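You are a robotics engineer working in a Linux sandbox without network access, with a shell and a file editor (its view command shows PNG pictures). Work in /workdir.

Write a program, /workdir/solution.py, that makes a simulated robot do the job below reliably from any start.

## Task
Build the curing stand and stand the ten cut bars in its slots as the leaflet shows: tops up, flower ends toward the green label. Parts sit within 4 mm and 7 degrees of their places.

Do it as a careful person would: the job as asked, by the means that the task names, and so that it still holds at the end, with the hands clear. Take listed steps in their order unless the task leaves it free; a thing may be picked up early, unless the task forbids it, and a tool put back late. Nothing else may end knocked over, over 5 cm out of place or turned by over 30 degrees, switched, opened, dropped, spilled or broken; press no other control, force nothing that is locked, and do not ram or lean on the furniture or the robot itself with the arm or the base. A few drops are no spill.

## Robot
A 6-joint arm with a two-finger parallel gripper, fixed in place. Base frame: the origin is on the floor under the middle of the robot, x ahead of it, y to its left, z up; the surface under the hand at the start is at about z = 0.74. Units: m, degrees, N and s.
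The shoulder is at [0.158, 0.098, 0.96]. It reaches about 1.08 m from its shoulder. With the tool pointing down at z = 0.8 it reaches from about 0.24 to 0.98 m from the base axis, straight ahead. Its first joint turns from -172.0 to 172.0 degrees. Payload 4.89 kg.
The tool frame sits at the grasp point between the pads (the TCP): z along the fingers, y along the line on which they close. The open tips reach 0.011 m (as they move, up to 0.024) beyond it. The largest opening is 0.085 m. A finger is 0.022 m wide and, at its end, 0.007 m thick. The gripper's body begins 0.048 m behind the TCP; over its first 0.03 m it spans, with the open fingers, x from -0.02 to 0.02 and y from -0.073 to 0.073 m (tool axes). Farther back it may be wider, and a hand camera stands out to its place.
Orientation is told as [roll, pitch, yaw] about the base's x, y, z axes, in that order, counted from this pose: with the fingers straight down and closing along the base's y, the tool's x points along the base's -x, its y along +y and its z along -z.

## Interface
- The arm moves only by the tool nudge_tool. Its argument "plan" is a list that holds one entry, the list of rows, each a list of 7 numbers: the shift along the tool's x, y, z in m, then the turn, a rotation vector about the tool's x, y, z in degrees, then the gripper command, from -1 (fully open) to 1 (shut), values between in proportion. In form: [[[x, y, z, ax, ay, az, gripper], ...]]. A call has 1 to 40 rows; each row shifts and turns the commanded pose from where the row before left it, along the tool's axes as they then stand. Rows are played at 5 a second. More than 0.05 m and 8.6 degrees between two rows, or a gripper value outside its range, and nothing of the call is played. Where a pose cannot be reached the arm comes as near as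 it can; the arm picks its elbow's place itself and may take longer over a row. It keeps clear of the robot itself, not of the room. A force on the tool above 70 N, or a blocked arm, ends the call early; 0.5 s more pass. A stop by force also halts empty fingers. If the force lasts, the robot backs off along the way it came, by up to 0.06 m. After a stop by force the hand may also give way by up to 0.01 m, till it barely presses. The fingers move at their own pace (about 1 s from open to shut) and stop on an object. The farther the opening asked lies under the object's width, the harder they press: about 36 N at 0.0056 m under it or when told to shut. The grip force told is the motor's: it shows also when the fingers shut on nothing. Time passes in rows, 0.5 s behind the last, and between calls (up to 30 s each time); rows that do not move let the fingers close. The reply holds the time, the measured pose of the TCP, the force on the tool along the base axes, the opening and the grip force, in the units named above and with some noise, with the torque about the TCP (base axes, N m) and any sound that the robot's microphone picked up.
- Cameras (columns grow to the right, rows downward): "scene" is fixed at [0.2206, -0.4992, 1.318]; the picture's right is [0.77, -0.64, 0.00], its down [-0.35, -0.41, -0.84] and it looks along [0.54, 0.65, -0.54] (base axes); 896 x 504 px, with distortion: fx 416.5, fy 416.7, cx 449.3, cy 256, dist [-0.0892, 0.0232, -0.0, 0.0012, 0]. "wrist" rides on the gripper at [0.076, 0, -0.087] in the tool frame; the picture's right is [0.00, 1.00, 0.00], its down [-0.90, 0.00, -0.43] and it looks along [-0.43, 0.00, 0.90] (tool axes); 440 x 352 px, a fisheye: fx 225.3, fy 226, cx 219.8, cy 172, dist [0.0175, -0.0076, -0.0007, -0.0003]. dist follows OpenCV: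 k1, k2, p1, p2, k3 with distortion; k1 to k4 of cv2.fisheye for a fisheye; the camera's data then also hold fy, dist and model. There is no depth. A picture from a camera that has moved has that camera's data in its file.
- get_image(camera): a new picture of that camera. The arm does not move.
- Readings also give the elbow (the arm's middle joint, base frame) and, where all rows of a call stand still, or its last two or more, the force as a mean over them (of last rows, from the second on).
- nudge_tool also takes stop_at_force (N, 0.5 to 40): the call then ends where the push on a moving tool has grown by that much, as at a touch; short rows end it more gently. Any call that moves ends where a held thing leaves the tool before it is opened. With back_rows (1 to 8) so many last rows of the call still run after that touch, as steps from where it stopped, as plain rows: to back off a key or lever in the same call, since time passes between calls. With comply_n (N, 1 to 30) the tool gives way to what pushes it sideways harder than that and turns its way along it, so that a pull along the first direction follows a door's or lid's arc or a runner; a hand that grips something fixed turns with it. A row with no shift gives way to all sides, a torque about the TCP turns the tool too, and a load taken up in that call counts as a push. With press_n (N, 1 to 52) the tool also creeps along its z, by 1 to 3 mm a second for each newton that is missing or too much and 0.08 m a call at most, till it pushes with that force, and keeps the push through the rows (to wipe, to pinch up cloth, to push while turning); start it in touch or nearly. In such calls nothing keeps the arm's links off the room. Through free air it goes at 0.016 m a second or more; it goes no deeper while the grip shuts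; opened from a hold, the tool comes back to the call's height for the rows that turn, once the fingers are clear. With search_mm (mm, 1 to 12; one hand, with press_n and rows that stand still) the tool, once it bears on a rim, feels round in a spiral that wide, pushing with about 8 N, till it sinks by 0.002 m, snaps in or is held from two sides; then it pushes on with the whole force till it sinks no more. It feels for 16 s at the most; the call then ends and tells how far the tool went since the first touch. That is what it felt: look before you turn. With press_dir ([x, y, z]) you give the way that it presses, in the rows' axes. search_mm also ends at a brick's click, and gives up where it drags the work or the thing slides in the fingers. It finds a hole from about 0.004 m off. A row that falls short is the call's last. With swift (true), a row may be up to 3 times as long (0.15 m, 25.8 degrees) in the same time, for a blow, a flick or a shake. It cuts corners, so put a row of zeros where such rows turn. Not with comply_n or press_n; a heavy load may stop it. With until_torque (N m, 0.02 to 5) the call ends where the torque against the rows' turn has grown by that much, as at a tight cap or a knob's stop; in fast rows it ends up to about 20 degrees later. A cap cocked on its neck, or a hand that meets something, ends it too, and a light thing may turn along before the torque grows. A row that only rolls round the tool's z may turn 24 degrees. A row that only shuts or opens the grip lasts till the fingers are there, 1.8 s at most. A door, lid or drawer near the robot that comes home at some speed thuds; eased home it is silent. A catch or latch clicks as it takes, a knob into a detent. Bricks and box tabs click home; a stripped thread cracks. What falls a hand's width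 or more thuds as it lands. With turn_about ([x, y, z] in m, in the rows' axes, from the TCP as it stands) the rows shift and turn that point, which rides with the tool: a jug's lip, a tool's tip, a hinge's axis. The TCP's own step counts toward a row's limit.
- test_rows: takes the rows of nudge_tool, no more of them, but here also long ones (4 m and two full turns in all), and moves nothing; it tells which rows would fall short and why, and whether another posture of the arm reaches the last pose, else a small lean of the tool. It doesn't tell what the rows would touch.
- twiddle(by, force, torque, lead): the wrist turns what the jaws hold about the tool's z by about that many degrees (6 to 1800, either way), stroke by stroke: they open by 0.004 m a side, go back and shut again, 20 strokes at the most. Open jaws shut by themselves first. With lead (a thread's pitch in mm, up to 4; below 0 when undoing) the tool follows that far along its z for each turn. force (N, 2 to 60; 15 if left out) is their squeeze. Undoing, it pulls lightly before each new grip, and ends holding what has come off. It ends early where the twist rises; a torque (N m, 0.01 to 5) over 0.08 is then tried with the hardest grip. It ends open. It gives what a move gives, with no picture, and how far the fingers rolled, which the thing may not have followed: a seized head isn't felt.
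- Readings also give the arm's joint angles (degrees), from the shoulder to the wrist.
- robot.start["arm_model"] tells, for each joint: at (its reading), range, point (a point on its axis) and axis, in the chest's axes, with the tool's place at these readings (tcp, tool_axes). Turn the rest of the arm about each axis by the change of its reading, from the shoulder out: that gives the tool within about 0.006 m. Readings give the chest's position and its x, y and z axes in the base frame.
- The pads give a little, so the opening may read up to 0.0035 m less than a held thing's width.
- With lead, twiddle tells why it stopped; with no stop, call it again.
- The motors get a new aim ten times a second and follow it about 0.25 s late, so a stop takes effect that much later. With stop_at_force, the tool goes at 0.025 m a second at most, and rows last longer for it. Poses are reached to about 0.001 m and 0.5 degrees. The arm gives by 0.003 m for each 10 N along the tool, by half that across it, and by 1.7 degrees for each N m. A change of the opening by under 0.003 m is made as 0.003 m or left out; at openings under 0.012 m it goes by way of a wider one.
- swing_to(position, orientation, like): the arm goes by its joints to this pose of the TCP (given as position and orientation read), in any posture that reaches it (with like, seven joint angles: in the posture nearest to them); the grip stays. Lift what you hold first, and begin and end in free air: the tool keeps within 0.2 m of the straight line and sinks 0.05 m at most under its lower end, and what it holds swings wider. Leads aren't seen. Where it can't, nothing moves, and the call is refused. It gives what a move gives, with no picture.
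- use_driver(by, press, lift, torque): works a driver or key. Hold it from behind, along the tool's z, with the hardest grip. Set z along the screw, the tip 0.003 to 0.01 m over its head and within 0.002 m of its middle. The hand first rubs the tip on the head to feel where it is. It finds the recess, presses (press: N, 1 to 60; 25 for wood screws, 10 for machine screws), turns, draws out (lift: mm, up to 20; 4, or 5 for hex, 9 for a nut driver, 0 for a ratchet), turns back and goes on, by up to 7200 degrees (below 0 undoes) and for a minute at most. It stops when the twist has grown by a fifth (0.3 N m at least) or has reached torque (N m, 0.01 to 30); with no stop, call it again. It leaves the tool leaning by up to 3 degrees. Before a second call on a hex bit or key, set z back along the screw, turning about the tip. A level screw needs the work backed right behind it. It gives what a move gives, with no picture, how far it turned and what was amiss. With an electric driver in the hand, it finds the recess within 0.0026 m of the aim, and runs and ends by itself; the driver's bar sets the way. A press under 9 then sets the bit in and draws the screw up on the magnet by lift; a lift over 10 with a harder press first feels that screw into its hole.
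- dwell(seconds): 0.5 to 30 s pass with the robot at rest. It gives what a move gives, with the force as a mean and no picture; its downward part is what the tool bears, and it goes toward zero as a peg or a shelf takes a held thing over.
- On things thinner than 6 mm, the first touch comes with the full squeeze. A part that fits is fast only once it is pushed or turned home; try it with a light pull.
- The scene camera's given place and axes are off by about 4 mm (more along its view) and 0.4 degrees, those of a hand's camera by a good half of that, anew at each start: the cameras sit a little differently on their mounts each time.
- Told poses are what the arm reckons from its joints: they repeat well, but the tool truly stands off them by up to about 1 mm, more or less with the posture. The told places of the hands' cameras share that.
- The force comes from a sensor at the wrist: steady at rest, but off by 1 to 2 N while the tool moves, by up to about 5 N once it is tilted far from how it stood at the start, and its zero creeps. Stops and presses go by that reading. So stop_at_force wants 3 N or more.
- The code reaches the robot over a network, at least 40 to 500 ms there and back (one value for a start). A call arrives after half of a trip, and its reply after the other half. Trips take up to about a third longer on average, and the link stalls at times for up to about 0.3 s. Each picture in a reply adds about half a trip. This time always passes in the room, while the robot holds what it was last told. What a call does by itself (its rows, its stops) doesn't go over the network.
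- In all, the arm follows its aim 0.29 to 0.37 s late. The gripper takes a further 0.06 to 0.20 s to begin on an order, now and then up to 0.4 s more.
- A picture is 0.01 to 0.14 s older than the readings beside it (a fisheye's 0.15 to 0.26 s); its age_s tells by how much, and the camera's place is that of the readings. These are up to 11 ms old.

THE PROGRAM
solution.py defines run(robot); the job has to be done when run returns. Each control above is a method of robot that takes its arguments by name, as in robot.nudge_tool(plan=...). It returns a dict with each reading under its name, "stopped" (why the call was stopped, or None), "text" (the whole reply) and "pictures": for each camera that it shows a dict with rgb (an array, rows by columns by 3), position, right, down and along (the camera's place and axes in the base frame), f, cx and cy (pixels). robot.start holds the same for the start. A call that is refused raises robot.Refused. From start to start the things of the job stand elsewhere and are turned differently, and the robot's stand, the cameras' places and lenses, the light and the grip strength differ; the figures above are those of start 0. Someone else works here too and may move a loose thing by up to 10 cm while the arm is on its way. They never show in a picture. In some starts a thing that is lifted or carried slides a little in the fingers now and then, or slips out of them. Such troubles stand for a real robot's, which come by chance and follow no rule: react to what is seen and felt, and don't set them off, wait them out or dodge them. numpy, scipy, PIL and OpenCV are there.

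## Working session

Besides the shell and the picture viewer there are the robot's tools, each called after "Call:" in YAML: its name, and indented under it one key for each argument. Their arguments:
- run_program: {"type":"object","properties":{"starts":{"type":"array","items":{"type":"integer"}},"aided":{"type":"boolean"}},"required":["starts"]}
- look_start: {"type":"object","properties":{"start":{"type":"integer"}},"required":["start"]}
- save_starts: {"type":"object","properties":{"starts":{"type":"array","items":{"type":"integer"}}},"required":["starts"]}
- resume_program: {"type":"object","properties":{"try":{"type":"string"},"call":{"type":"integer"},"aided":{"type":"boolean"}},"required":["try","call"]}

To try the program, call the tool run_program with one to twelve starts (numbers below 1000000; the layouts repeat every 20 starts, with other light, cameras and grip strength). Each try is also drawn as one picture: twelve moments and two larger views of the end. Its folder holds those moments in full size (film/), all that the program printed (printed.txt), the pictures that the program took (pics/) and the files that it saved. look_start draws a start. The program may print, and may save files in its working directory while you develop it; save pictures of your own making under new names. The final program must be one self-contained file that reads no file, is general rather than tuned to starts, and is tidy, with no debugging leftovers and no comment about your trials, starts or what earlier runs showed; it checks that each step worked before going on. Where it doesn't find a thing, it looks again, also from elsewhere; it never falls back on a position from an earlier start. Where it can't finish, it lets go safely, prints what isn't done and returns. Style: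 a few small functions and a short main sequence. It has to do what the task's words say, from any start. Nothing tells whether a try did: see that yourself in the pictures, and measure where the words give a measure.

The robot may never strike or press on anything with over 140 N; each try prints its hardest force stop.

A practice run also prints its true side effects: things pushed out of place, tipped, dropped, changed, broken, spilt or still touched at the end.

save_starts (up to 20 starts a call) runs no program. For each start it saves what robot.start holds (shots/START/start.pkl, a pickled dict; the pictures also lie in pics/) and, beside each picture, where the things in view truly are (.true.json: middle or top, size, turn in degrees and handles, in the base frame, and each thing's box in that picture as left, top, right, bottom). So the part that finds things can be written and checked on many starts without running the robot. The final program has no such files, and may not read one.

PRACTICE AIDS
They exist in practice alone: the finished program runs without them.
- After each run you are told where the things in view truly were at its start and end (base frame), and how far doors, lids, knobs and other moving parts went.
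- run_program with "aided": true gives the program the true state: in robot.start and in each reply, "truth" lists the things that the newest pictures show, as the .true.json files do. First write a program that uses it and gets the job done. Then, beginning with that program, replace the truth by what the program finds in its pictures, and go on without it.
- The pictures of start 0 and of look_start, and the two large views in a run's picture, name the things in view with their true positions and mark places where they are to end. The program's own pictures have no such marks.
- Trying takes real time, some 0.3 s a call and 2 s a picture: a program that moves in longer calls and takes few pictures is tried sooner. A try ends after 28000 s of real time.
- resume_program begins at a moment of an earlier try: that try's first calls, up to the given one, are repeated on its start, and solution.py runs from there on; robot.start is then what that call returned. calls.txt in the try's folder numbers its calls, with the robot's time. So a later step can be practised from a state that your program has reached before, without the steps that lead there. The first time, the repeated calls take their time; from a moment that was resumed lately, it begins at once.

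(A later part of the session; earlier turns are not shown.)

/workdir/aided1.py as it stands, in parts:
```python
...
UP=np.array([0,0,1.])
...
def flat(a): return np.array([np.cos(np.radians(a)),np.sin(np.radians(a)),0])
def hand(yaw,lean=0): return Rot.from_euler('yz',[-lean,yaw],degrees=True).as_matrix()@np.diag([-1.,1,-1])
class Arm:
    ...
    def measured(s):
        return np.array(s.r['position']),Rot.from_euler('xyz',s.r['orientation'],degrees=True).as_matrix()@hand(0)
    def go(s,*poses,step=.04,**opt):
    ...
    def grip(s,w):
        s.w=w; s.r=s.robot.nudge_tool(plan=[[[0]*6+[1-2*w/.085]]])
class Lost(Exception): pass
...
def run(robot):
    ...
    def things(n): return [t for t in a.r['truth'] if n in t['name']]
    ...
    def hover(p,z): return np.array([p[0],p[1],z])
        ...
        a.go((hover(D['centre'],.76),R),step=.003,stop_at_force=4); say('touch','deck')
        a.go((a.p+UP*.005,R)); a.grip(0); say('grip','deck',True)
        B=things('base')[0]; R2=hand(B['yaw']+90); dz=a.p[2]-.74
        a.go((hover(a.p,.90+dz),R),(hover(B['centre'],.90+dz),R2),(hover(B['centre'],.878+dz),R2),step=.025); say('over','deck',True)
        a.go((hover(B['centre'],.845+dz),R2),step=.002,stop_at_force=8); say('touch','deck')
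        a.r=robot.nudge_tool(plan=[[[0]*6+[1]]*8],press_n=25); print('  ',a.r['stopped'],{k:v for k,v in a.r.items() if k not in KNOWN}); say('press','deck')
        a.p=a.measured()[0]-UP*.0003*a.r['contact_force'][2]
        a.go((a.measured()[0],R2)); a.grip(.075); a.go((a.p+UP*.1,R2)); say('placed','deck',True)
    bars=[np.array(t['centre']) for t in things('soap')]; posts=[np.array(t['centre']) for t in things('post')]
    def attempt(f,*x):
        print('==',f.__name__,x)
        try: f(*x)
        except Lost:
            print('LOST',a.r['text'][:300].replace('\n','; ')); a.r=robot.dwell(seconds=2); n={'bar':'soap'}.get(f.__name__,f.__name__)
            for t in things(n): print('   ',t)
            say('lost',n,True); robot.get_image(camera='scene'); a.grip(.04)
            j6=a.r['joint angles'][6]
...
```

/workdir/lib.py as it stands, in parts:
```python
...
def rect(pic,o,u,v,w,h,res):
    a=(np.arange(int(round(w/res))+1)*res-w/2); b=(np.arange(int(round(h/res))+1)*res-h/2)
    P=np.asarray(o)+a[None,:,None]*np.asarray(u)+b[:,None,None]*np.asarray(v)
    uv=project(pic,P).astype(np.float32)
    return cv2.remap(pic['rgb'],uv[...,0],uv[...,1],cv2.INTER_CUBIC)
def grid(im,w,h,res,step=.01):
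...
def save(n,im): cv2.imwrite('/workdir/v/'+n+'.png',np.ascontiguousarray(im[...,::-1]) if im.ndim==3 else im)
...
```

View /workdir/runs/005_start6/film.png

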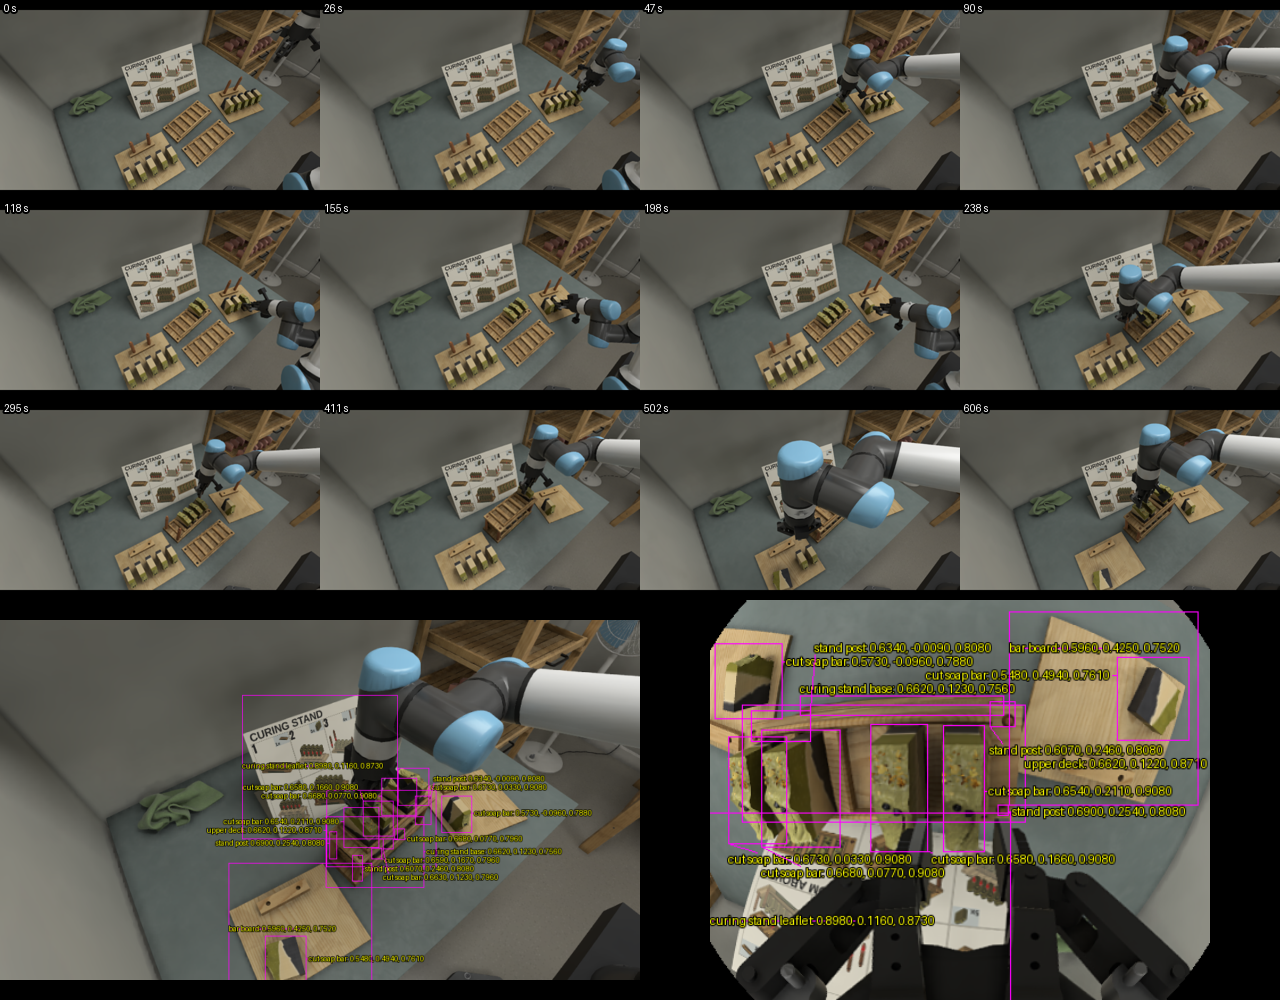

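```bash
cd /workdir
python3 - <<'EOF'
from lib import *
import glob
ims=[]
for d in sorted(glob.glob('runs/005*')):
    S=pickle.load(open(d+'/shots.pkl','rb'))
    s=[x for x in S if x['tag']=='pre2'][0]; ims.append(s['pic']['rgb'])
S=pickle.load(open('runs/005_start2/shots.pkl','rb'))
ims+= [S[i]['pic']['rgb'] for i in (0,3,5,-5)]
save('a',np.vstack([np.hstack(ims[r*4:r*4+4]) for r in range(4)]))
EOF
```

```text
(no output)
```

View /workdir/v/a.png

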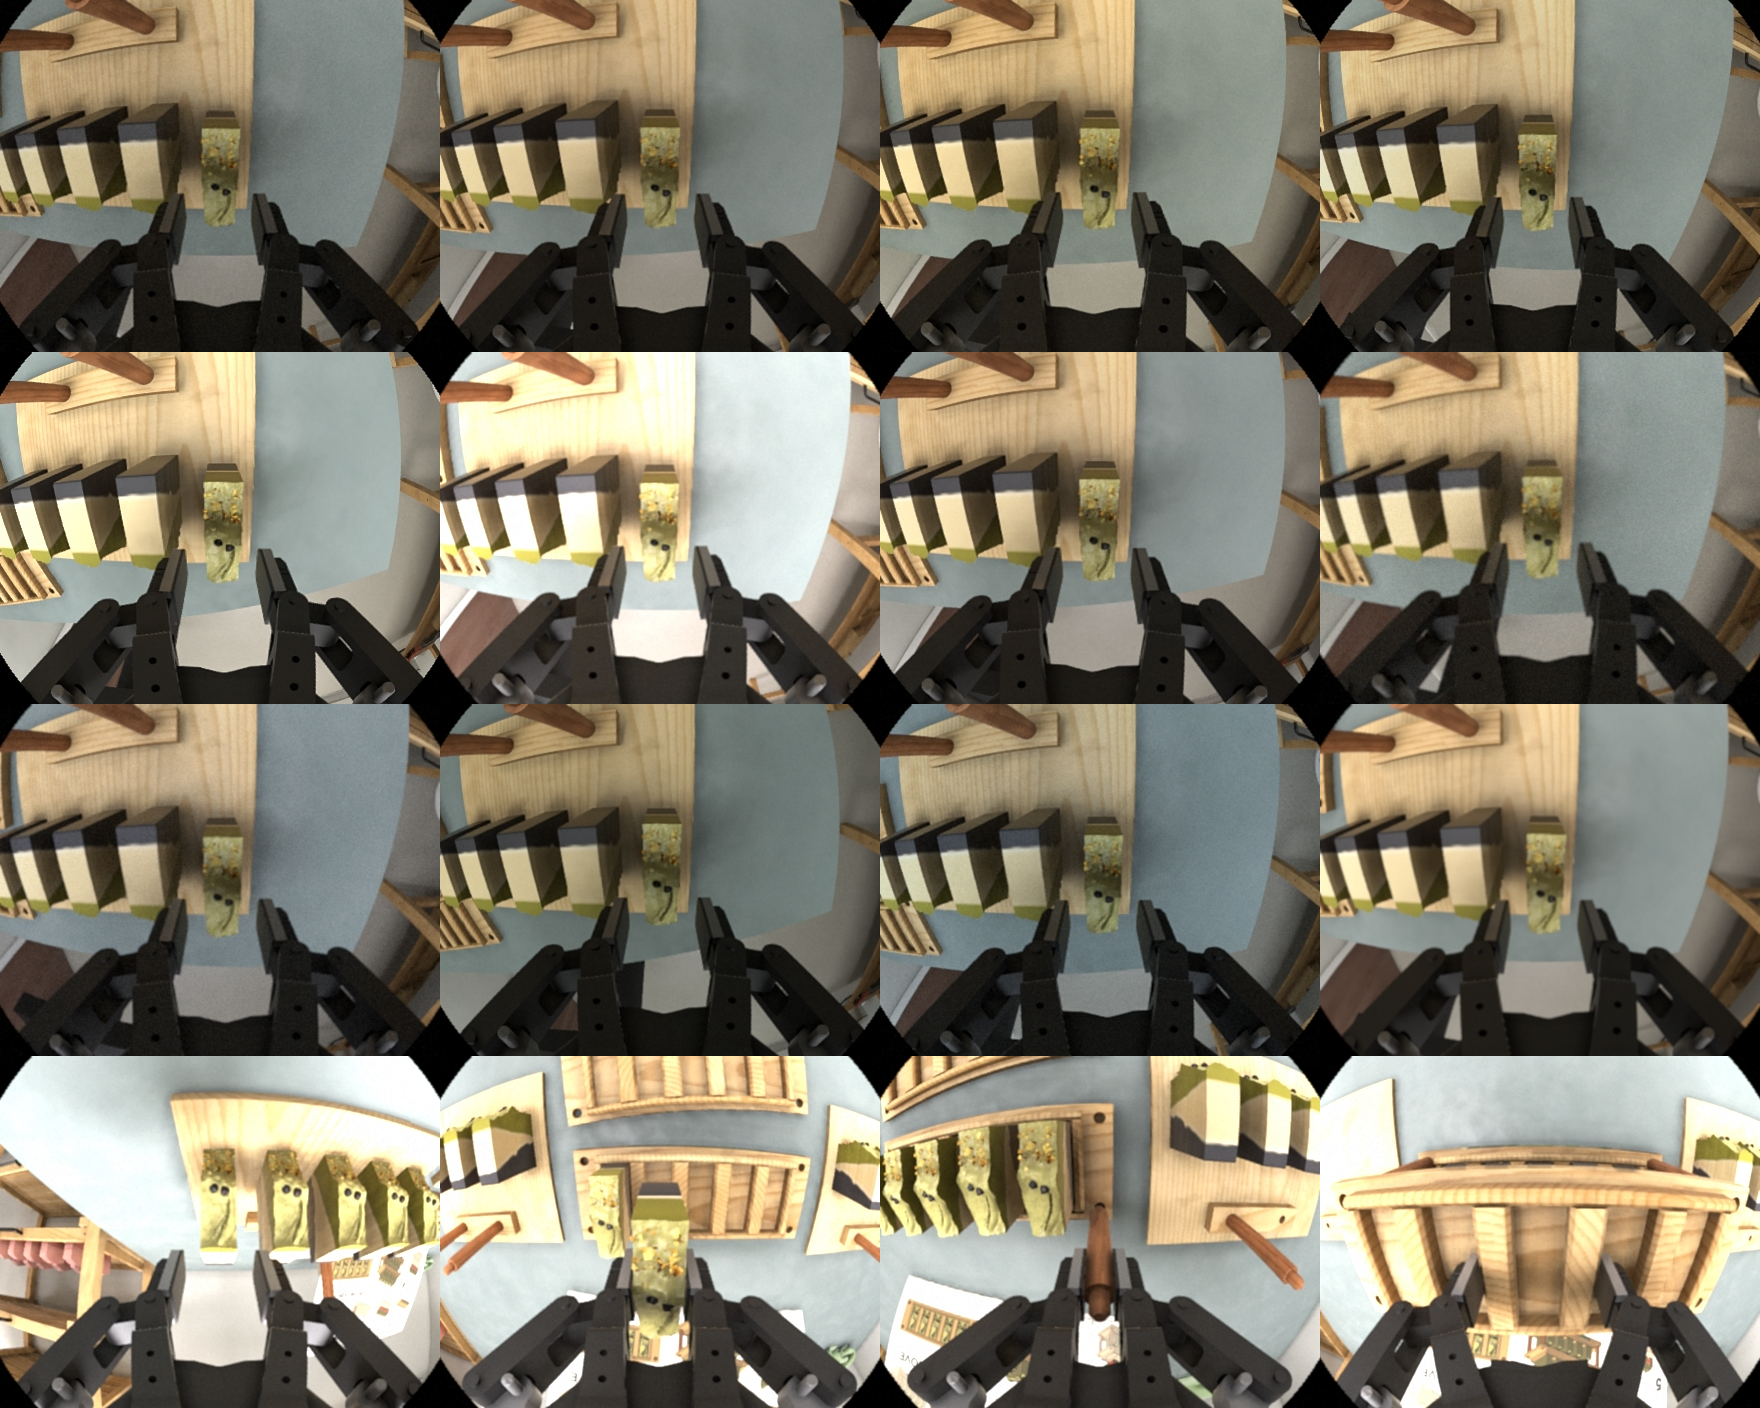

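```bash
cd /workdir; python3 - <<'EOF'
s=open('aided1.py').read()
i=s.index("    bars=[np.array")
s=s[:i]+'''
    cam=robot.start['pictures']['scene']; C=cam['position']; A=cam['along']; az=np.degrees(np.arctan2(A[1],A[0]))
    el=25; d=flat(az)*np.cos(np.radians(el))-UP*np.sin(np.radians(el))
    def shot(tag):
        a.go((a.p,a.R)); p,R=a.measured()
        shots.append(dict(tag=tag,pic=dict(robot.get_image(camera='scene')['pictures']['scene']),wr=dict(robot.get_image(camera='wrist')['pictures']['wrist']),p=p,R=R,w=a.r['grip_width'],truth=a.r['truth']))
    def present(spin,off,dist=.22):
        R=hand(az,-el)@Rot.from_euler('z',spin,degrees=True).as_matrix()
        a.go((C+d*dist-R[:,2]*off,R))
    a.go((np.array([.5,-.22,1.15]),hand(0)))
    present(90,-.02); present(180,-.02)
    for w in (.085,.04,.025,0): a.grip(w); shot('hand')
    present(90,-.05,.26); shot('hand')
    t=things('soap')[5]; R=hand(t['yaw']+90); c=np.array(t['centre']); a.w=.04
    a.go((np.array([.55,-.25,1.1]),R),(hover(c,.9),R)); g=hover(c,.83)+flat(t['yaw']+90)*.004
    a.go((hover(g,.87),R),(g,R),step=.01); a.grip(0); a.go((hover(g,1.05),R))
    present(90,.04)
    for sp in (90,135,180,225,260): present(sp,.04,.19); shot('bar')
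    present(180,.04);present(90,.04)
    for sp in (45,0): present(sp,.04,.22); shot('bar')
    a.go((hover(g,1.05),R),(g+UP*.01,R)); a.go((g,R),step=.003); a.grip(.04); a.go((hover(g,.95),R))
    c=np.array(things('post')[2]['centre']); a.go((hover(c,.95),R)); a.go((hover(c,.858),R),step=.01); a.grip(0); a.go((hover(c,1.05),R))
    present(90,.07); present(180,.07,.17); shot('post')
    a.go((hover(c,1.05),R),(hover(c,.88),R)); a.go((hover(c,.858),R),step=.003); a.grip(.04); a.go((hover(c,1.),R))
    pickle.dump(shots,open('shots.pkl','wb'))
'''
open('solution.py','w').write(s)
EOF
```

```text
(no output)
```

Call:
run_program:
  starts: [3]
  aided: true

```text
start 3: the program crashed; ended at 84 s after 62 calls; force stops 0; side effects: none; picture: runs/006_start3/film.png
truly, at the start (base frame, m): curing stand base middle [0.653, 0.023, 0.756], turned -96.0 degrees; upper deck middle [0.485, 0.009, 0.753], turned -89.0 degrees; cut soap bar middle [0.529, 0.421, 0.788], turned -85.0 degrees; cut soap bar middle [0.533, 0.372, 0.788], turned -85.0 degrees; cut soap bar middle [0.537, 0.322, 0.788], turned -85.0 degrees; cut soap bar middle [0.542, 0.272, 0.788], turned -85.0 degrees; cut soap bar middle [0.546, 0.222, 0.788], turned -85.0 degrees; stand post middle [0.642, 0.371, 0.815], turned -85.0 degrees; stand post middle [0.649, 0.291, 0.815], turned -85.0 degrees; cut soap bar middle [0.556, -0.191, 0.788], turned -99.0 degrees; cut soap bar middle [0.548, -0.241, 0.788], turned -99.0 degrees; cut soap bar middle [0.541, -0.29, 0.788], turned -99.0 degrees; cut soap bar middle [0.533, -0.34, 0.788], turned -99.0 degrees; cut soap bar middle [0.525, -0.389, 0.788], turned -99.0 degrees; stand post middle [0.654, -0.268, 0.815], turned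 -99.0 degrees; stand post middle [0.641, -0.347, 0.815], turned -99.0 degrees
truly, at the end (base frame, m): curing stand base middle [0.653, 0.023, 0.756], turned -96.0 degrees; upper deck middle [0.485, 0.009, 0.753], turned -89.0 degrees; cut soap bar middle [0.533, 0.372, 0.788], turned -85.0 degrees; cut soap bar middle [0.537, 0.322, 0.788], turned -85.0 degrees; cut soap bar middle [0.542, 0.272, 0.788], turned -85.0 degrees; cut soap bar middle [0.546, 0.222, 0.788], turned -85.0 degrees; stand post middle [0.642, 0.371, 0.815], turned -85.0 degrees; stand post middle [0.649, 0.291, 0.815], turned -85.0 degrees; cut soap bar middle [0.557, -0.192, 0.788], turned -99.0 degrees; cut soap bar middle [0.548, -0.241, 0.788], turned -99.0 degrees; cut soap bar middle [0.541, -0.29, 0.788], turned -99.0 degrees; cut soap bar middle [0.533, -0.34, 0.788], turned -99.0 degrees; cut soap bar middle [0.525, -0.389, 0.788], turned -99.0 degrees; stand post middle [0.654, -0.268, 0.815], turned -99.0 degrees; stand post middle [0.641, -0.347, 0.815], turned -99.0 degrees; bar board middle [0.573, -0.295, 0.752], turned -99.0 degrees
Traceback (most recent call last):
  File "solution.py", line 137, in run
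    c=np.array(things('post')[2]['centre']); a.go((hover(c,.95),R)); a.go((hover(c,.858),R),step=.01); a.grip(0); a.go((hover(c,1.05),R))
               ~~~~~~~~~~~~~~^^^
IndexError: list index out of range
```

```bash
cd /workdir; cat runs/006*/log.txt | cut -c1-200; python3 - <<'EOF'
from lib import *
S=pickle.load(open('runs/006_start3/shots.pkl','rb'))
g=lambda im:np.clip((im/255.)**.6*255,0,255).astype(np.uint8)
r=.0003
a=[grid(g(rect(s['pic'],s['p']-s['R'][:,2]*.04,-s['R'][:,1],s['R'][:,2],.15,.15,r)),.15,.15,r) for s in S[:4]]
B=[s for s in S if s['tag']=='bar']
b=[]
for s,o,u in ((B[0],None,0),(B[4],None,0),(B[-1],.03,1)):
    R=s['R']; off=R[:,1]*.0125*np.sign(R[:,1]@(s['pic']['position']-s['p'])) if o is None else R[:,0]*o
    b.append(grid(g(rect(s['pic'],s['p']+R[:,2]*.042+off,R[:,u],R[:,2],.1,.1,.0002)),.1,.1,.0002))
s=S[-1]; b.append(grid(g(rect(s['pic'],s['p']+s['R'][:,2]*.097,s['R'][:,1],s['R'][:,2],.05,.05,.0001)),.05,.05,.0001,.005))
save('a',np.vstack([np.hstack(a),np.hstack(b)]))
EOF
```

```text
cat: 'runs/006*/log.txt': No such file or directory
Traceback (most recent call last):
  File "<stdin>", line 2, in <module>
FileNotFoundError: [Errno 2] No such file or directory: 'runs/006_start3/shots.pkl'
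```

View /workdir/v/a.png

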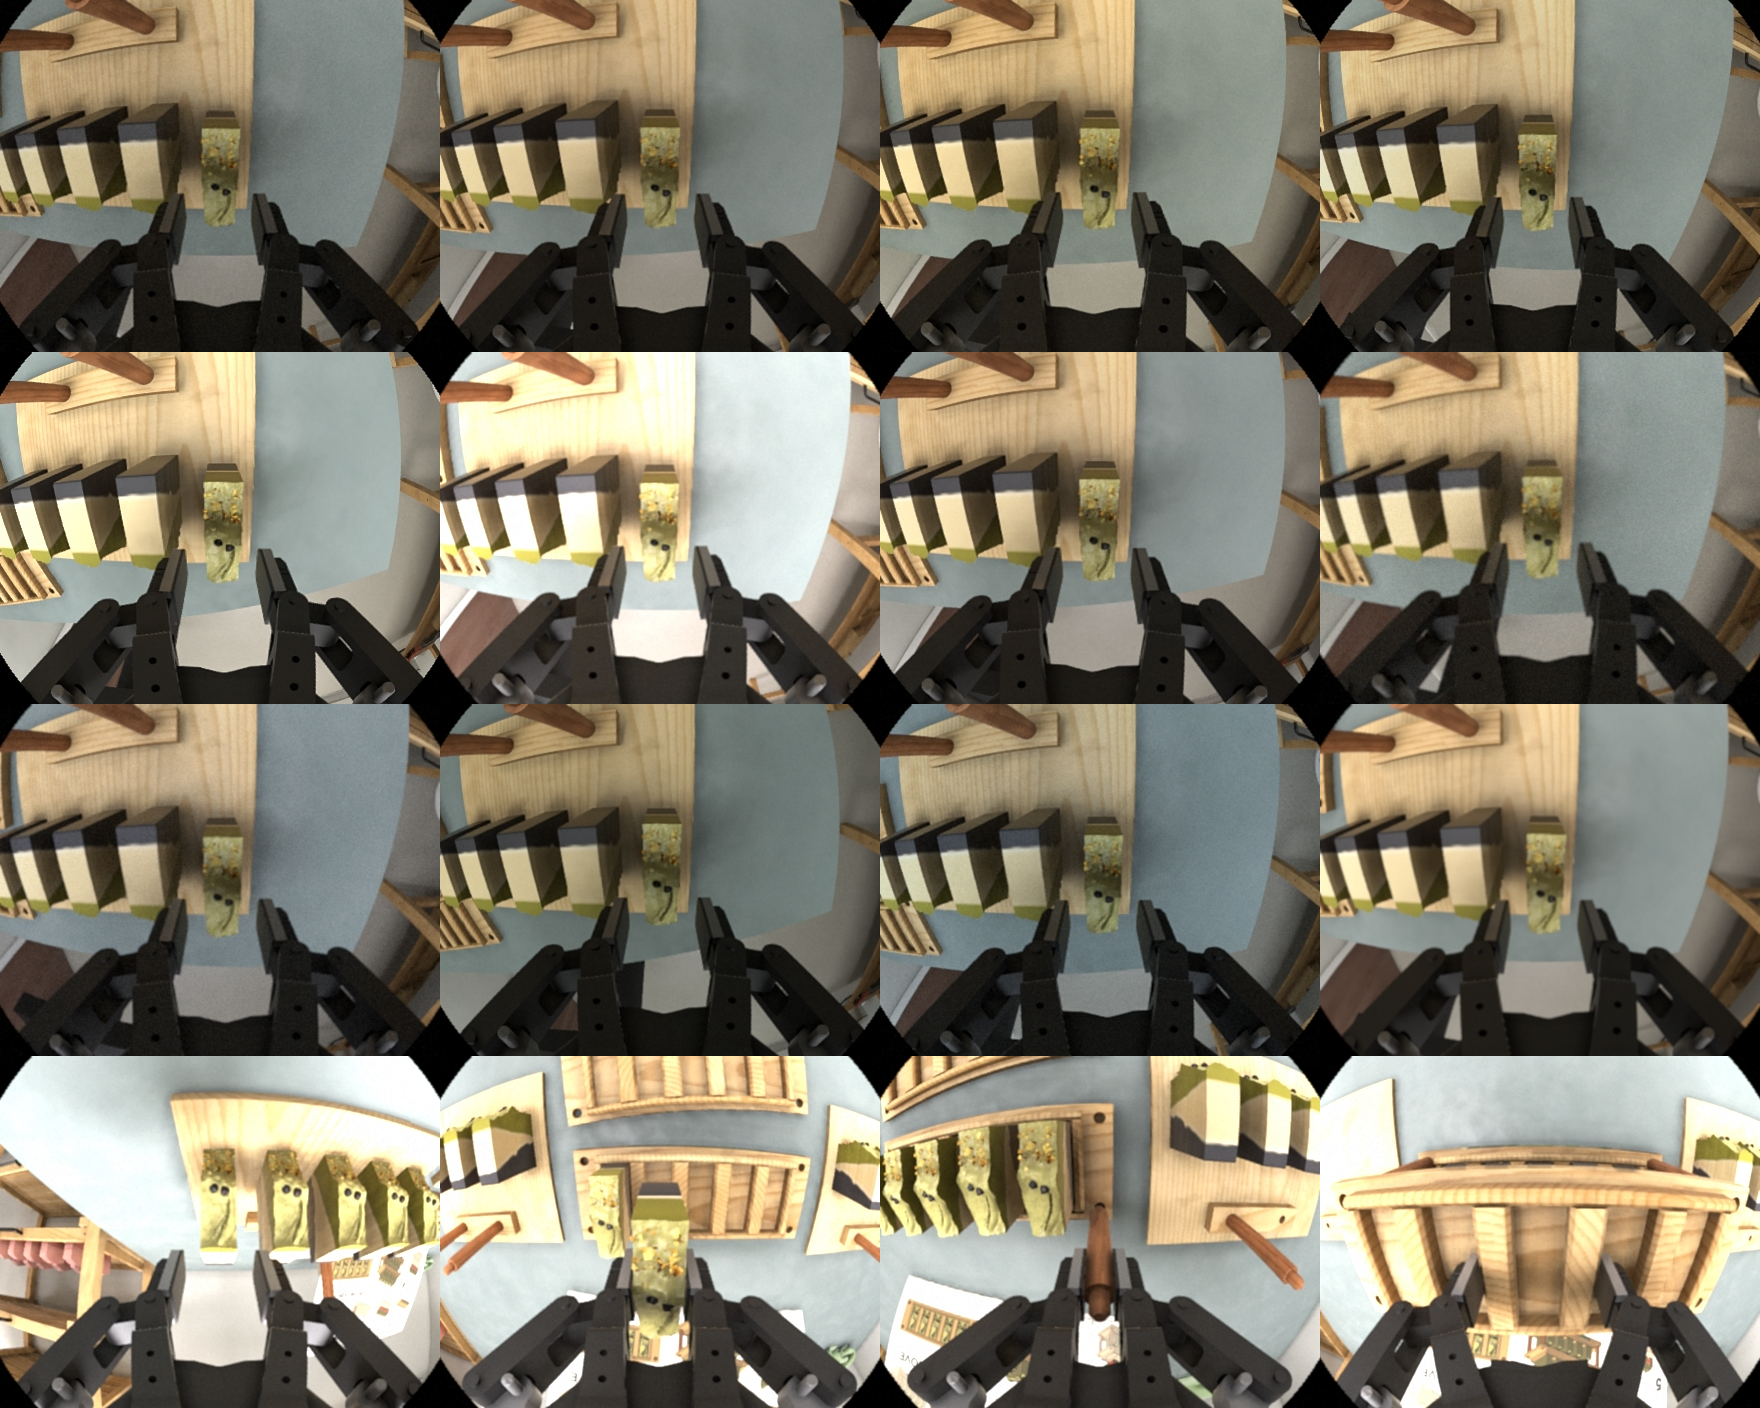

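```bash
cd /workdir && ls -la && cat lib.py && cat kin.py
```

```text
total 64
drwxr-xr-x  7 agent agent 4096 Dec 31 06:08 .
drwxr-xr-x 22 root  root  4096 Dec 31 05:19 ..
-rw-r--r--  1 agent agent 8829 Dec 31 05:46 aided1.py
-rw-r--r--  1 agent agent 1025 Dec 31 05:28 kin.py
-rw-r--r--  1 agent agent 1907 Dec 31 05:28 lib.py
drwxr-xr-x  2 agent agent 4096 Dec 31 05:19 pics
drwxr-xr-x 18 agent agent 4096 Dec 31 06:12 runs
drwxr-xr-x 22 agent agent 4096 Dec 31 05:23 shots
-rw-r--r--  1 agent agent 9458 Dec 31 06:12 solution.py
drwxr-xr-x  3 agent agent 4096 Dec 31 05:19 start0
drwxr-xr-x  2 agent agent 4096 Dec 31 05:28 v
import numpy as np, cv2, pickle, json
from scipy.spatial.transform import Rotation as Rot
def project(pic,P):
    P=np.asarray(P,float)
    d=(P-pic['position'])@np.array([pic['right'],pic['down'],pic['along']]).T
    k=pic['dist']
    if pic['model']=='fisheye':
        r=np.hypot(d[...,0],d[...,1])+1e-12; th=np.arctan2(r,d[...,2]); t2=th*th
        s=th*(1+t2*(k[0]+t2*(k[1]+t2*(k[2]+t2*k[3]))))/r
        x,y=d[...,0]*s,d[...,1]*s
    else:
        z=np.maximum(d[...,2],1e-3); a,b=d[...,0]/z,d[...,1]/z; r2=a*a+b*b
        s=1+r2*(k[0]+r2*(k[1]+r2*k[4]))
        x=a*s+2*k[2]*a*b+k[3]*(r2+2*a*a); y=b*s+k[2]*(r2+2*b*b)+2*k[3]*a*b
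    return np.stack([pic['f']*x+pic['cx'],pic['fy']*y+pic['cy']],-1)
def rect(pic,o,u,v,w,h,res):
    a=(np.arange(int(round(w/res))+1)*res-w/2); b=(np.arange(int(round(h/res))+1)*res-h/2)
    P=np.asarray(o)+a[None,:,None]*np.asarray(u)+b[:,None,None]*np.asarray(v)
    uv=project(pic,P).astype(np.float32)
    return cv2.remap(pic['rgb'],uv[...,0],uv[...,1],cv2.INTER_CUBIC)
def grid(im,w,h,res,step=.01):
    im=im.copy()
    for i in range(-int(w/2/step),int(w/2/step)+1):
        x=int(round((i*step+w/2)/res))
        cv2.putText(im,str(int(round(i*step*1000))),(x-10,12),0,.35,(255,255,0),1)
        for j in range(-int(h/2/step),int(h/2/step)+1):
            y=int(round((j*step+h/2)/res)); cv2.circle(im,(x,y),1,(255,0,255),-1)
            if i==0: cv2.putText(im,str(int(round(j*step*1000))),(0,y+4),0,.35,(255,255,0),1)
    return im
def save(n,im): cv2.imwrite('/workdir/v/'+n+'.png',np.ascontiguousarray(im[...,::-1]) if im.ndim==3 else im)
def loadpic(path):
    p=json.load(open(path[:-4]+'.json')); p={k:(np.array(v) if isinstance(v,list) else v) for k,v in p.items()}
    p['rgb']=np.ascontiguousarray(cv2.imread(path)[...,::-1]); return p
def axes(yaw):
    a=np.radians(yaw); return np.array([np.cos(a),np.sin(a),0]),np.array([-np.sin(a),np.cos(a),0])
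from lib import *
DOWN=np.diag([-1.,1,-1])
M=pickle.load(open('/workdir/shots/0/start.pkl','rb'))['arm_model']
J=[0,1,3,4,5,6]
def fk(q):
    R=np.eye(3); t=np.array([0,0,.96]); pts=[];axs=[]
    for k,j in enumerate(J):
        a=np.array(M['axis'][j]); a/=np.linalg.norm(a); p=np.array(M['point'][j])
        pts.append(R@p+t); axs.append(R@a)
        Q=Rot.from_rotvec(a*np.radians(q[k]-M['at'][j])).as_matrix()
        t=t+R@(p-Q@p); R=R@Q
    return R@M['tcp']+t, R@np.array(M['tool_axes']).T, np.array(pts), np.array(axs)
def ik(p,R,q):
    q=np.array(q,float)
    for _ in range(60):
        a,B,pts,axs=fk(q)
        e=np.r_[p-a,.3*Rot.from_matrix(R@B.T).as_rotvec()]
        if np.linalg.norm(e)<1e-5: break
        Jm=np.vstack([np.cross(axs,a-pts).T,.3*axs.T])
        d=np.degrees(np.linalg.solve(Jm.T@Jm+1e-4*np.eye(6),Jm.T@e))
        q+=d*min(1,15/np.abs(d).max()); q[2]=max(q[2],2)
    return q,np.linalg.norm(e),pts
def ori(pitch,yaw=0): return Rot.from_euler('yz',[pitch,yaw],degrees=True).as_matrix()@DOWN
```

```bash
cd /workdir && cat aided1.py && ls runs runs/005_start0 runs/006_start3/pics shots/0 shots/0/pics
```

```text
import numpy as np, pickle
from scipy.spatial.transform import Rotation as Rot
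UP=np.array([0,0,1.])
import builtins
def print(*a):
    with open('log.txt','a') as f: builtins.print(*a,file=f)
TRACE=[]
def flat(a): return np.array([np.cos(np.radians(a)),np.sin(np.radians(a)),0])
def hand(yaw,lean=0): return Rot.from_euler('yz',[-lean,yaw],degrees=True).as_matrix()@np.diag([-1.,1,-1])
class Arm:
    def __init__(s,robot):
        s.robot=robot; s.r=robot.start; s.p,s.R=s.measured(); s.w=.085; s.log=[]
    def measured(s):
        return np.array(s.r['position']),Rot.from_euler('xyz',s.r['orientation'],degrees=True).as_matrix()@hand(0)
    def go(s,*poses,step=.04,**opt):
        rows=[];p0,R0=s.p,s.R;g=1-2*s.w/.085; start=p0
        for p,R in poses:
            rv=Rot.from_matrix(R0.T@R).as_rotvec()
            n=int(max(np.linalg.norm(p-p0)/step,np.degrees(np.linalg.norm(rv))/8.4))+1
            for i in range(n):
                Ri=R0@Rot.from_rotvec(rv*i/n).as_matrix()
                rows.append([*map(float,Ri.T@(p-p0)/n),*map(float,np.degrees(rv/n)),g])
            p0,R0=p,R
        if not opt: rows.append([0]*6+[g])
        for i in range(0,len(rows),40):
            s.r=s.robot.nudge_tool(plan=[rows[i:i+40]],**opt)
            extra={k:v for k,v in s.r.items() if k not in KNOWN and 'stopped' not in k}; TRACE.append({k:v for k,v in s.r.items() if k!='pictures'})
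            if extra: print('   extra',extra)
            if s.r['stopped']: break
        p,R=s.measured()
        if s.r['stopped']:
            if not opt or 'asked' not in s.r['stopped']: print('   STOP',s.r['t'],s.r['stopped'])
            s.p,s.R=p,(R0 if opt else R)
            if 'asked' not in s.r['stopped']: raise Lost()
        elif opt: s.p,s.R=p0,R0
        else:
            if np.linalg.norm(p-p0)>.005: print('   SHORT',p,p0,s.r['joint angles'])
            k=1 if np.linalg.norm(p-p0)>.0015 else .5
            s.p=p0+k*(p-p0); rv=Rot.from_matrix(R0.T@R).as_rotvec(); s.R=R0@Rot.from_rotvec(rv*(1 if np.linalg.norm(rv)>.015 else .5)).as_matrix()
        return s.r['stopped']
    def grip(s,w):
        s.w=w; s.r=s.robot.nudge_tool(plan=[[[0]*6+[1-2*w/.085]]])
class Lost(Exception): pass
KNOWN={'stopped','text','t','position','orientation','contact_force','moment','grip_width','finger_force','joint angles','elbow','chest position','chest axes','truth','pictures','mean force',"joints allow a turn about the tool's z of"}
def run(robot):
    a=Arm(robot); shots=[]
    def things(n): return [t for t in a.r['truth'] if n in t['name']]
    def near(n,p): return min(things(n),key=lambda t:np.linalg.norm(np.array(t['centre'])-p))
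    def say(tag,n,pic=False):
        p,R=a.measured(); t=near(n,p)
        print(f"{tag:8s} t={a.r['t']} p={a.r['position']} w={a.r['grip_width']} ff={a.r['finger_force']} F={a.r['contact_force']} j6={a.r['joint angles'][6]} | {t['centre']} {t['yaw']} {t['tilt']} inhand={np.round(R.T@(t['centre']-p)*1000,1)}")
        if pic and (tag in ('lost','over','pre2','pre1','pre')):
            q=robot.get_image(camera='wrist'); shots.append(dict(tag=tag,pic=dict(q['pictures']['wrist']),truth=q['truth'],p=p,R=R,w=a.r['grip_width']))
    def hover(p,z): return np.array([p[0],p[1],z])
    def bar(c,k,target,zf):
        t=near('soap',c); yaw=t['yaw']+90; f=flat(yaw); R=hand(yaw,45); d=R[:,2]
        g=np.array(t['centre'])-f*.023+UP*.039+d*.0105
        a.w=.04; H=max(.96,zf+.17)
        a.go((hover(a.p,max(H,a.p[2])),a.R),(hover(g-d*.06,H),R),(g-d*.06,R))
        t=near('soap',c); yaw=t['yaw']+90; f=flat(yaw); R=hand(yaw,45); d=R[:,2]
        if np.linalg.norm(t['centre']-c)>.003: print('   MOVED',c,t)
        g=np.array(t['centre'])-f*.023+UP*.039+d*.0105
        a.go((g-d*.05,R)); say('pre1','soap',k==0)
        a.go((g,R),step=.005,stop_at_force=5); a.grip(0); say('grip1','soap',k==0)
        a.go((g+UP*.11,R)); say('lift1','soap',k==0)
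        j6=a.r['joint angles'][6]; sg=-1 if j6>0 else 1
        yaw2=yaw+(0 if abs(j6)>14 else sg*(14-abs(j6))/1.4)
        f2=flat(yaw2); R2=hand(yaw2,45)@np.diag([-1,-1,1.])
        c2=np.array(t['centre'])-f*.01; c2[2]=.749
        g2=c2+UP*.061-f2*.039+R2[:,2]*.0105
        mid=R@Rot.from_euler('z',sg*90,degrees=True).as_matrix()
        a.go((a.p,mid),(hover(g2,a.p[2]),R2),(g2+UP*.012,R2)); say('turned','soap',k==0)
        a.go((g2-UP*.005,R2),step=.002,stop_at_force=4); say('down1','soap')
        a.grip(.04); say('open1','soap')
        R3=hand(yaw2+180)
        a.go((g2-R2[:,2]*.045,R2),(c2+UP*.115,R3)); say('pre2','soap',k==0)
        t=near('soap',c2); g=hover(t['centre'],.749+.042+.0225)
        a.go((hover(g,a.p[2]-.01),R3)); a.go((g,R3),step=.005,stop_at_force=5); a.grip(0); say('grip2','soap',k==0)
        B=things(target)[0]; by=(B['yaw']+180)%180-90; s=np.array(B['centre'])+flat(by+90)*.045*(k-2)
        R4=hand(by)
        a.go((hover(g,H),R3),(hover((g+s)/2,H),hand(by-sg*90)),(hover(s,H),R4),(hover(s,zf+.0645+.09),R4)); say('over','soap',k in(0,1))
        B=things(target)[0]; by=(B['yaw']+180)%180-90; s=np.array(B['centre'])+flat(by+90)*.045*(k-2); R4=hand(by)
        p,R=a.measured(); t=near('soap',p); off=(t['centre']-p)@R[:,0]
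        if abs(off)>.0015: s=s-R[:,0]*off
        a.go((hover(s,zf+.0645+.022),R4),step=.02); say('low','soap',k in (0,1))
        a.go((hover(s,zf+.0645-.005),R4),step=.002,stop_at_force=8); say('in','soap')
        a.grip(.032); a.go((a.p+UP*.06,R4),step=.02); say('placed','soap',k==4); print('  ',things(target)[0])
    def post(c,su,sv):
        B=things('base')[0]; by=B['yaw']+90; R=hand(by); a.w=.04
        a.go((hover(a.p,max(.96,a.p[2])),a.R),(hover(c,.96),R),(hover(c,.92),R)); say('pre','post',True)
        t=near('post',c)
        if np.linalg.norm(t['centre']-c)>.003: print('   MOVED',c,t)
        c=np.array(t['centre']); a.go((hover(c,.91),R))
        a.go((hover(c,.858),R),step=.005,stop_at_force=5); a.grip(0); say('grip','post',True)
        a.go((hover(c,.865),R),step=.005); say('pull','post')
        h=np.array(B['centre'])+flat(by+90)*.128*su+flat(by)*.042*sv
        a.go((hover(c,.89),R),(hover(c,1.01),R),(hover(h,1.01),R),(hover(h,.875),R)); say('over','post',True)
        a.go((hover(h,.845),R),step=.002,stop_at_force=6); say('touch','post')
        a.r=robot.nudge_tool(plan=[[[0]*6+[1]]*8],press_n=25,**({'search_mm':5} if a.p[2]>.863 else {})); print('  ',a.r['stopped'],{k:v for k,v in a.r.items() if k not in KNOWN}); say('press','post')
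        a.p=a.measured()[0]-UP*.0003*a.r['contact_force'][2]
        a.go((a.measured()[0],R)); a.grip(.03); a.go((hover(h,.93),R),step=.02); say('placed','post',True); print('  ',things('base')[0])
    def deck():
        D=things('deck')[0]; a.w=.078
        a.go((hover(a.p,.96),a.R),(hover(D['centre'],.96),hand(D['yaw']+90)),(hover(D['centre'],.83),hand(D['yaw']+90)))
        c=np.array(D['centre']); D=things('deck')[0]; R=hand(D['yaw']+90)
        if np.linalg.norm(D['centre']-c)>.003: print('   MOVED',c,D)
        a.go((hover(D['centre'],.80),R)); say('pre','deck',True)
        a.go((hover(D['centre'],.76),R),step=.003,stop_at_force=4); say('touch','deck')
        a.go((a.p+UP*.005,R)); a.grip(0); say('grip','deck',True)
        B=things('base')[0]; R2=hand(B['yaw']+90); dz=a.p[2]-.74
        a.go((hover(a.p,.90+dz),R),(hover(B['centre'],.90+dz),R2),(hover(B['centre'],.878+dz),R2),step=.025); say('over','deck',True)
        a.go((hover(B['centre'],.845+dz),R2),step=.002,stop_at_force=8); say('touch','deck')
        a.r=robot.nudge_tool(plan=[[[0]*6+[1]]*8],press_n=25); print('  ',a.r['stopped'],{k:v for k,v in a.r.items() if k not in KNOWN}); say('press','deck')
        a.p=a.measured()[0]-UP*.0003*a.r['contact_force'][2]
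        a.go((a.measured()[0],R2)); a.grip(.075); a.go((a.p+UP*.1,R2)); say('placed','deck',True)
    bars=[np.array(t['centre']) for t in things('soap')]; posts=[np.array(t['centre']) for t in things('post')]
    def attempt(f,*x):
        print('==',f.__name__,x)
        try: f(*x)
        except Lost:
            print('LOST',a.r['text'][:300].replace('\n','; ')); a.r=robot.dwell(seconds=2); n={'bar':'soap'}.get(f.__name__,f.__name__)
            for t in things(n): print('   ',t)
            say('lost',n,True); robot.get_image(camera='scene'); a.grip(.04)
            j6=a.r['joint angles'][6]
            a.go((hover(a.p,1.05),a.R),(hover(a.p,1.05),a.R@Rot.from_euler('z',-j6/2,degrees=True).as_matrix()),(hover(a.p,1.05),hand(0)))
    try:
        for k,c in enumerate(bars[5:][::-1]): attempt(bar,c,k,'base',.758)
        for c,su,sv in zip(posts,(1,1,-1,-1),(1,-1,1,-1)): attempt(post,c,su,sv)
        attempt(deck)
        for k,c in enumerate(bars[:5]): attempt(bar,c,k,'deck',things('deck')[0]['foot_top_z'][1]-.014)
    finally:
        pickle.dump(shots,open('shots.pkl','wb')); pickle.dump(TRACE,open('trace.pkl','wb'))
runs:
002_start7
003_start7
004_start8
005_start0
005_start1
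005_start10
005_start11
005_start13
005_start2
005_start3
005_start4
005_start5
005_start6
005_start7
005_start9
006_start3

runs/005_start0:
calls.txt
film
film.png
log.txt
pics
printed.txt
shots.pkl
solution.py
trace.pkl

runs/006_start3/pics:
000_scene.json
000_scene.png
000_wrist.json
000_wrist.png
008_scene.json
008_scene.png
009_wrist.json
009_wrist.png
012_scene.json
012_scene.png
013_wrist.json
013_wrist.png
016_scene.json
016_scene.png
017_wrist.json
017_wrist.png
020_scene.json
020_scene.png
021_wrist.json
021_wrist.png
024_scene.json
024_scene.png
025_wrist.json
025_wrist.png
035_scene.json
035_scene.png
036_wrist.json
036_wrist.png
039_scene.json
039_scene.png
040_wrist.json
040_wrist.png
043_scene.json
043_scene.png
044_wrist.json
044_wrist.png
047_scene.json
047_scene.png
048_wrist.json
048_wrist.png
051_scene.json
051_scene.png
052_wrist.json
052_wrist.png
058_scene.json
058_scene.png
059_wrist.json
059_wrist.png
062_scene.json
062_scene.png
063_wrist.json
063_wrist.png

shots/0:
pics
start.pkl

shots/0/pics:
000_scene.json
000_scene.png
000_scene.true.json
000_wrist.json
000_wrist.png
000_wrist.true.json
```

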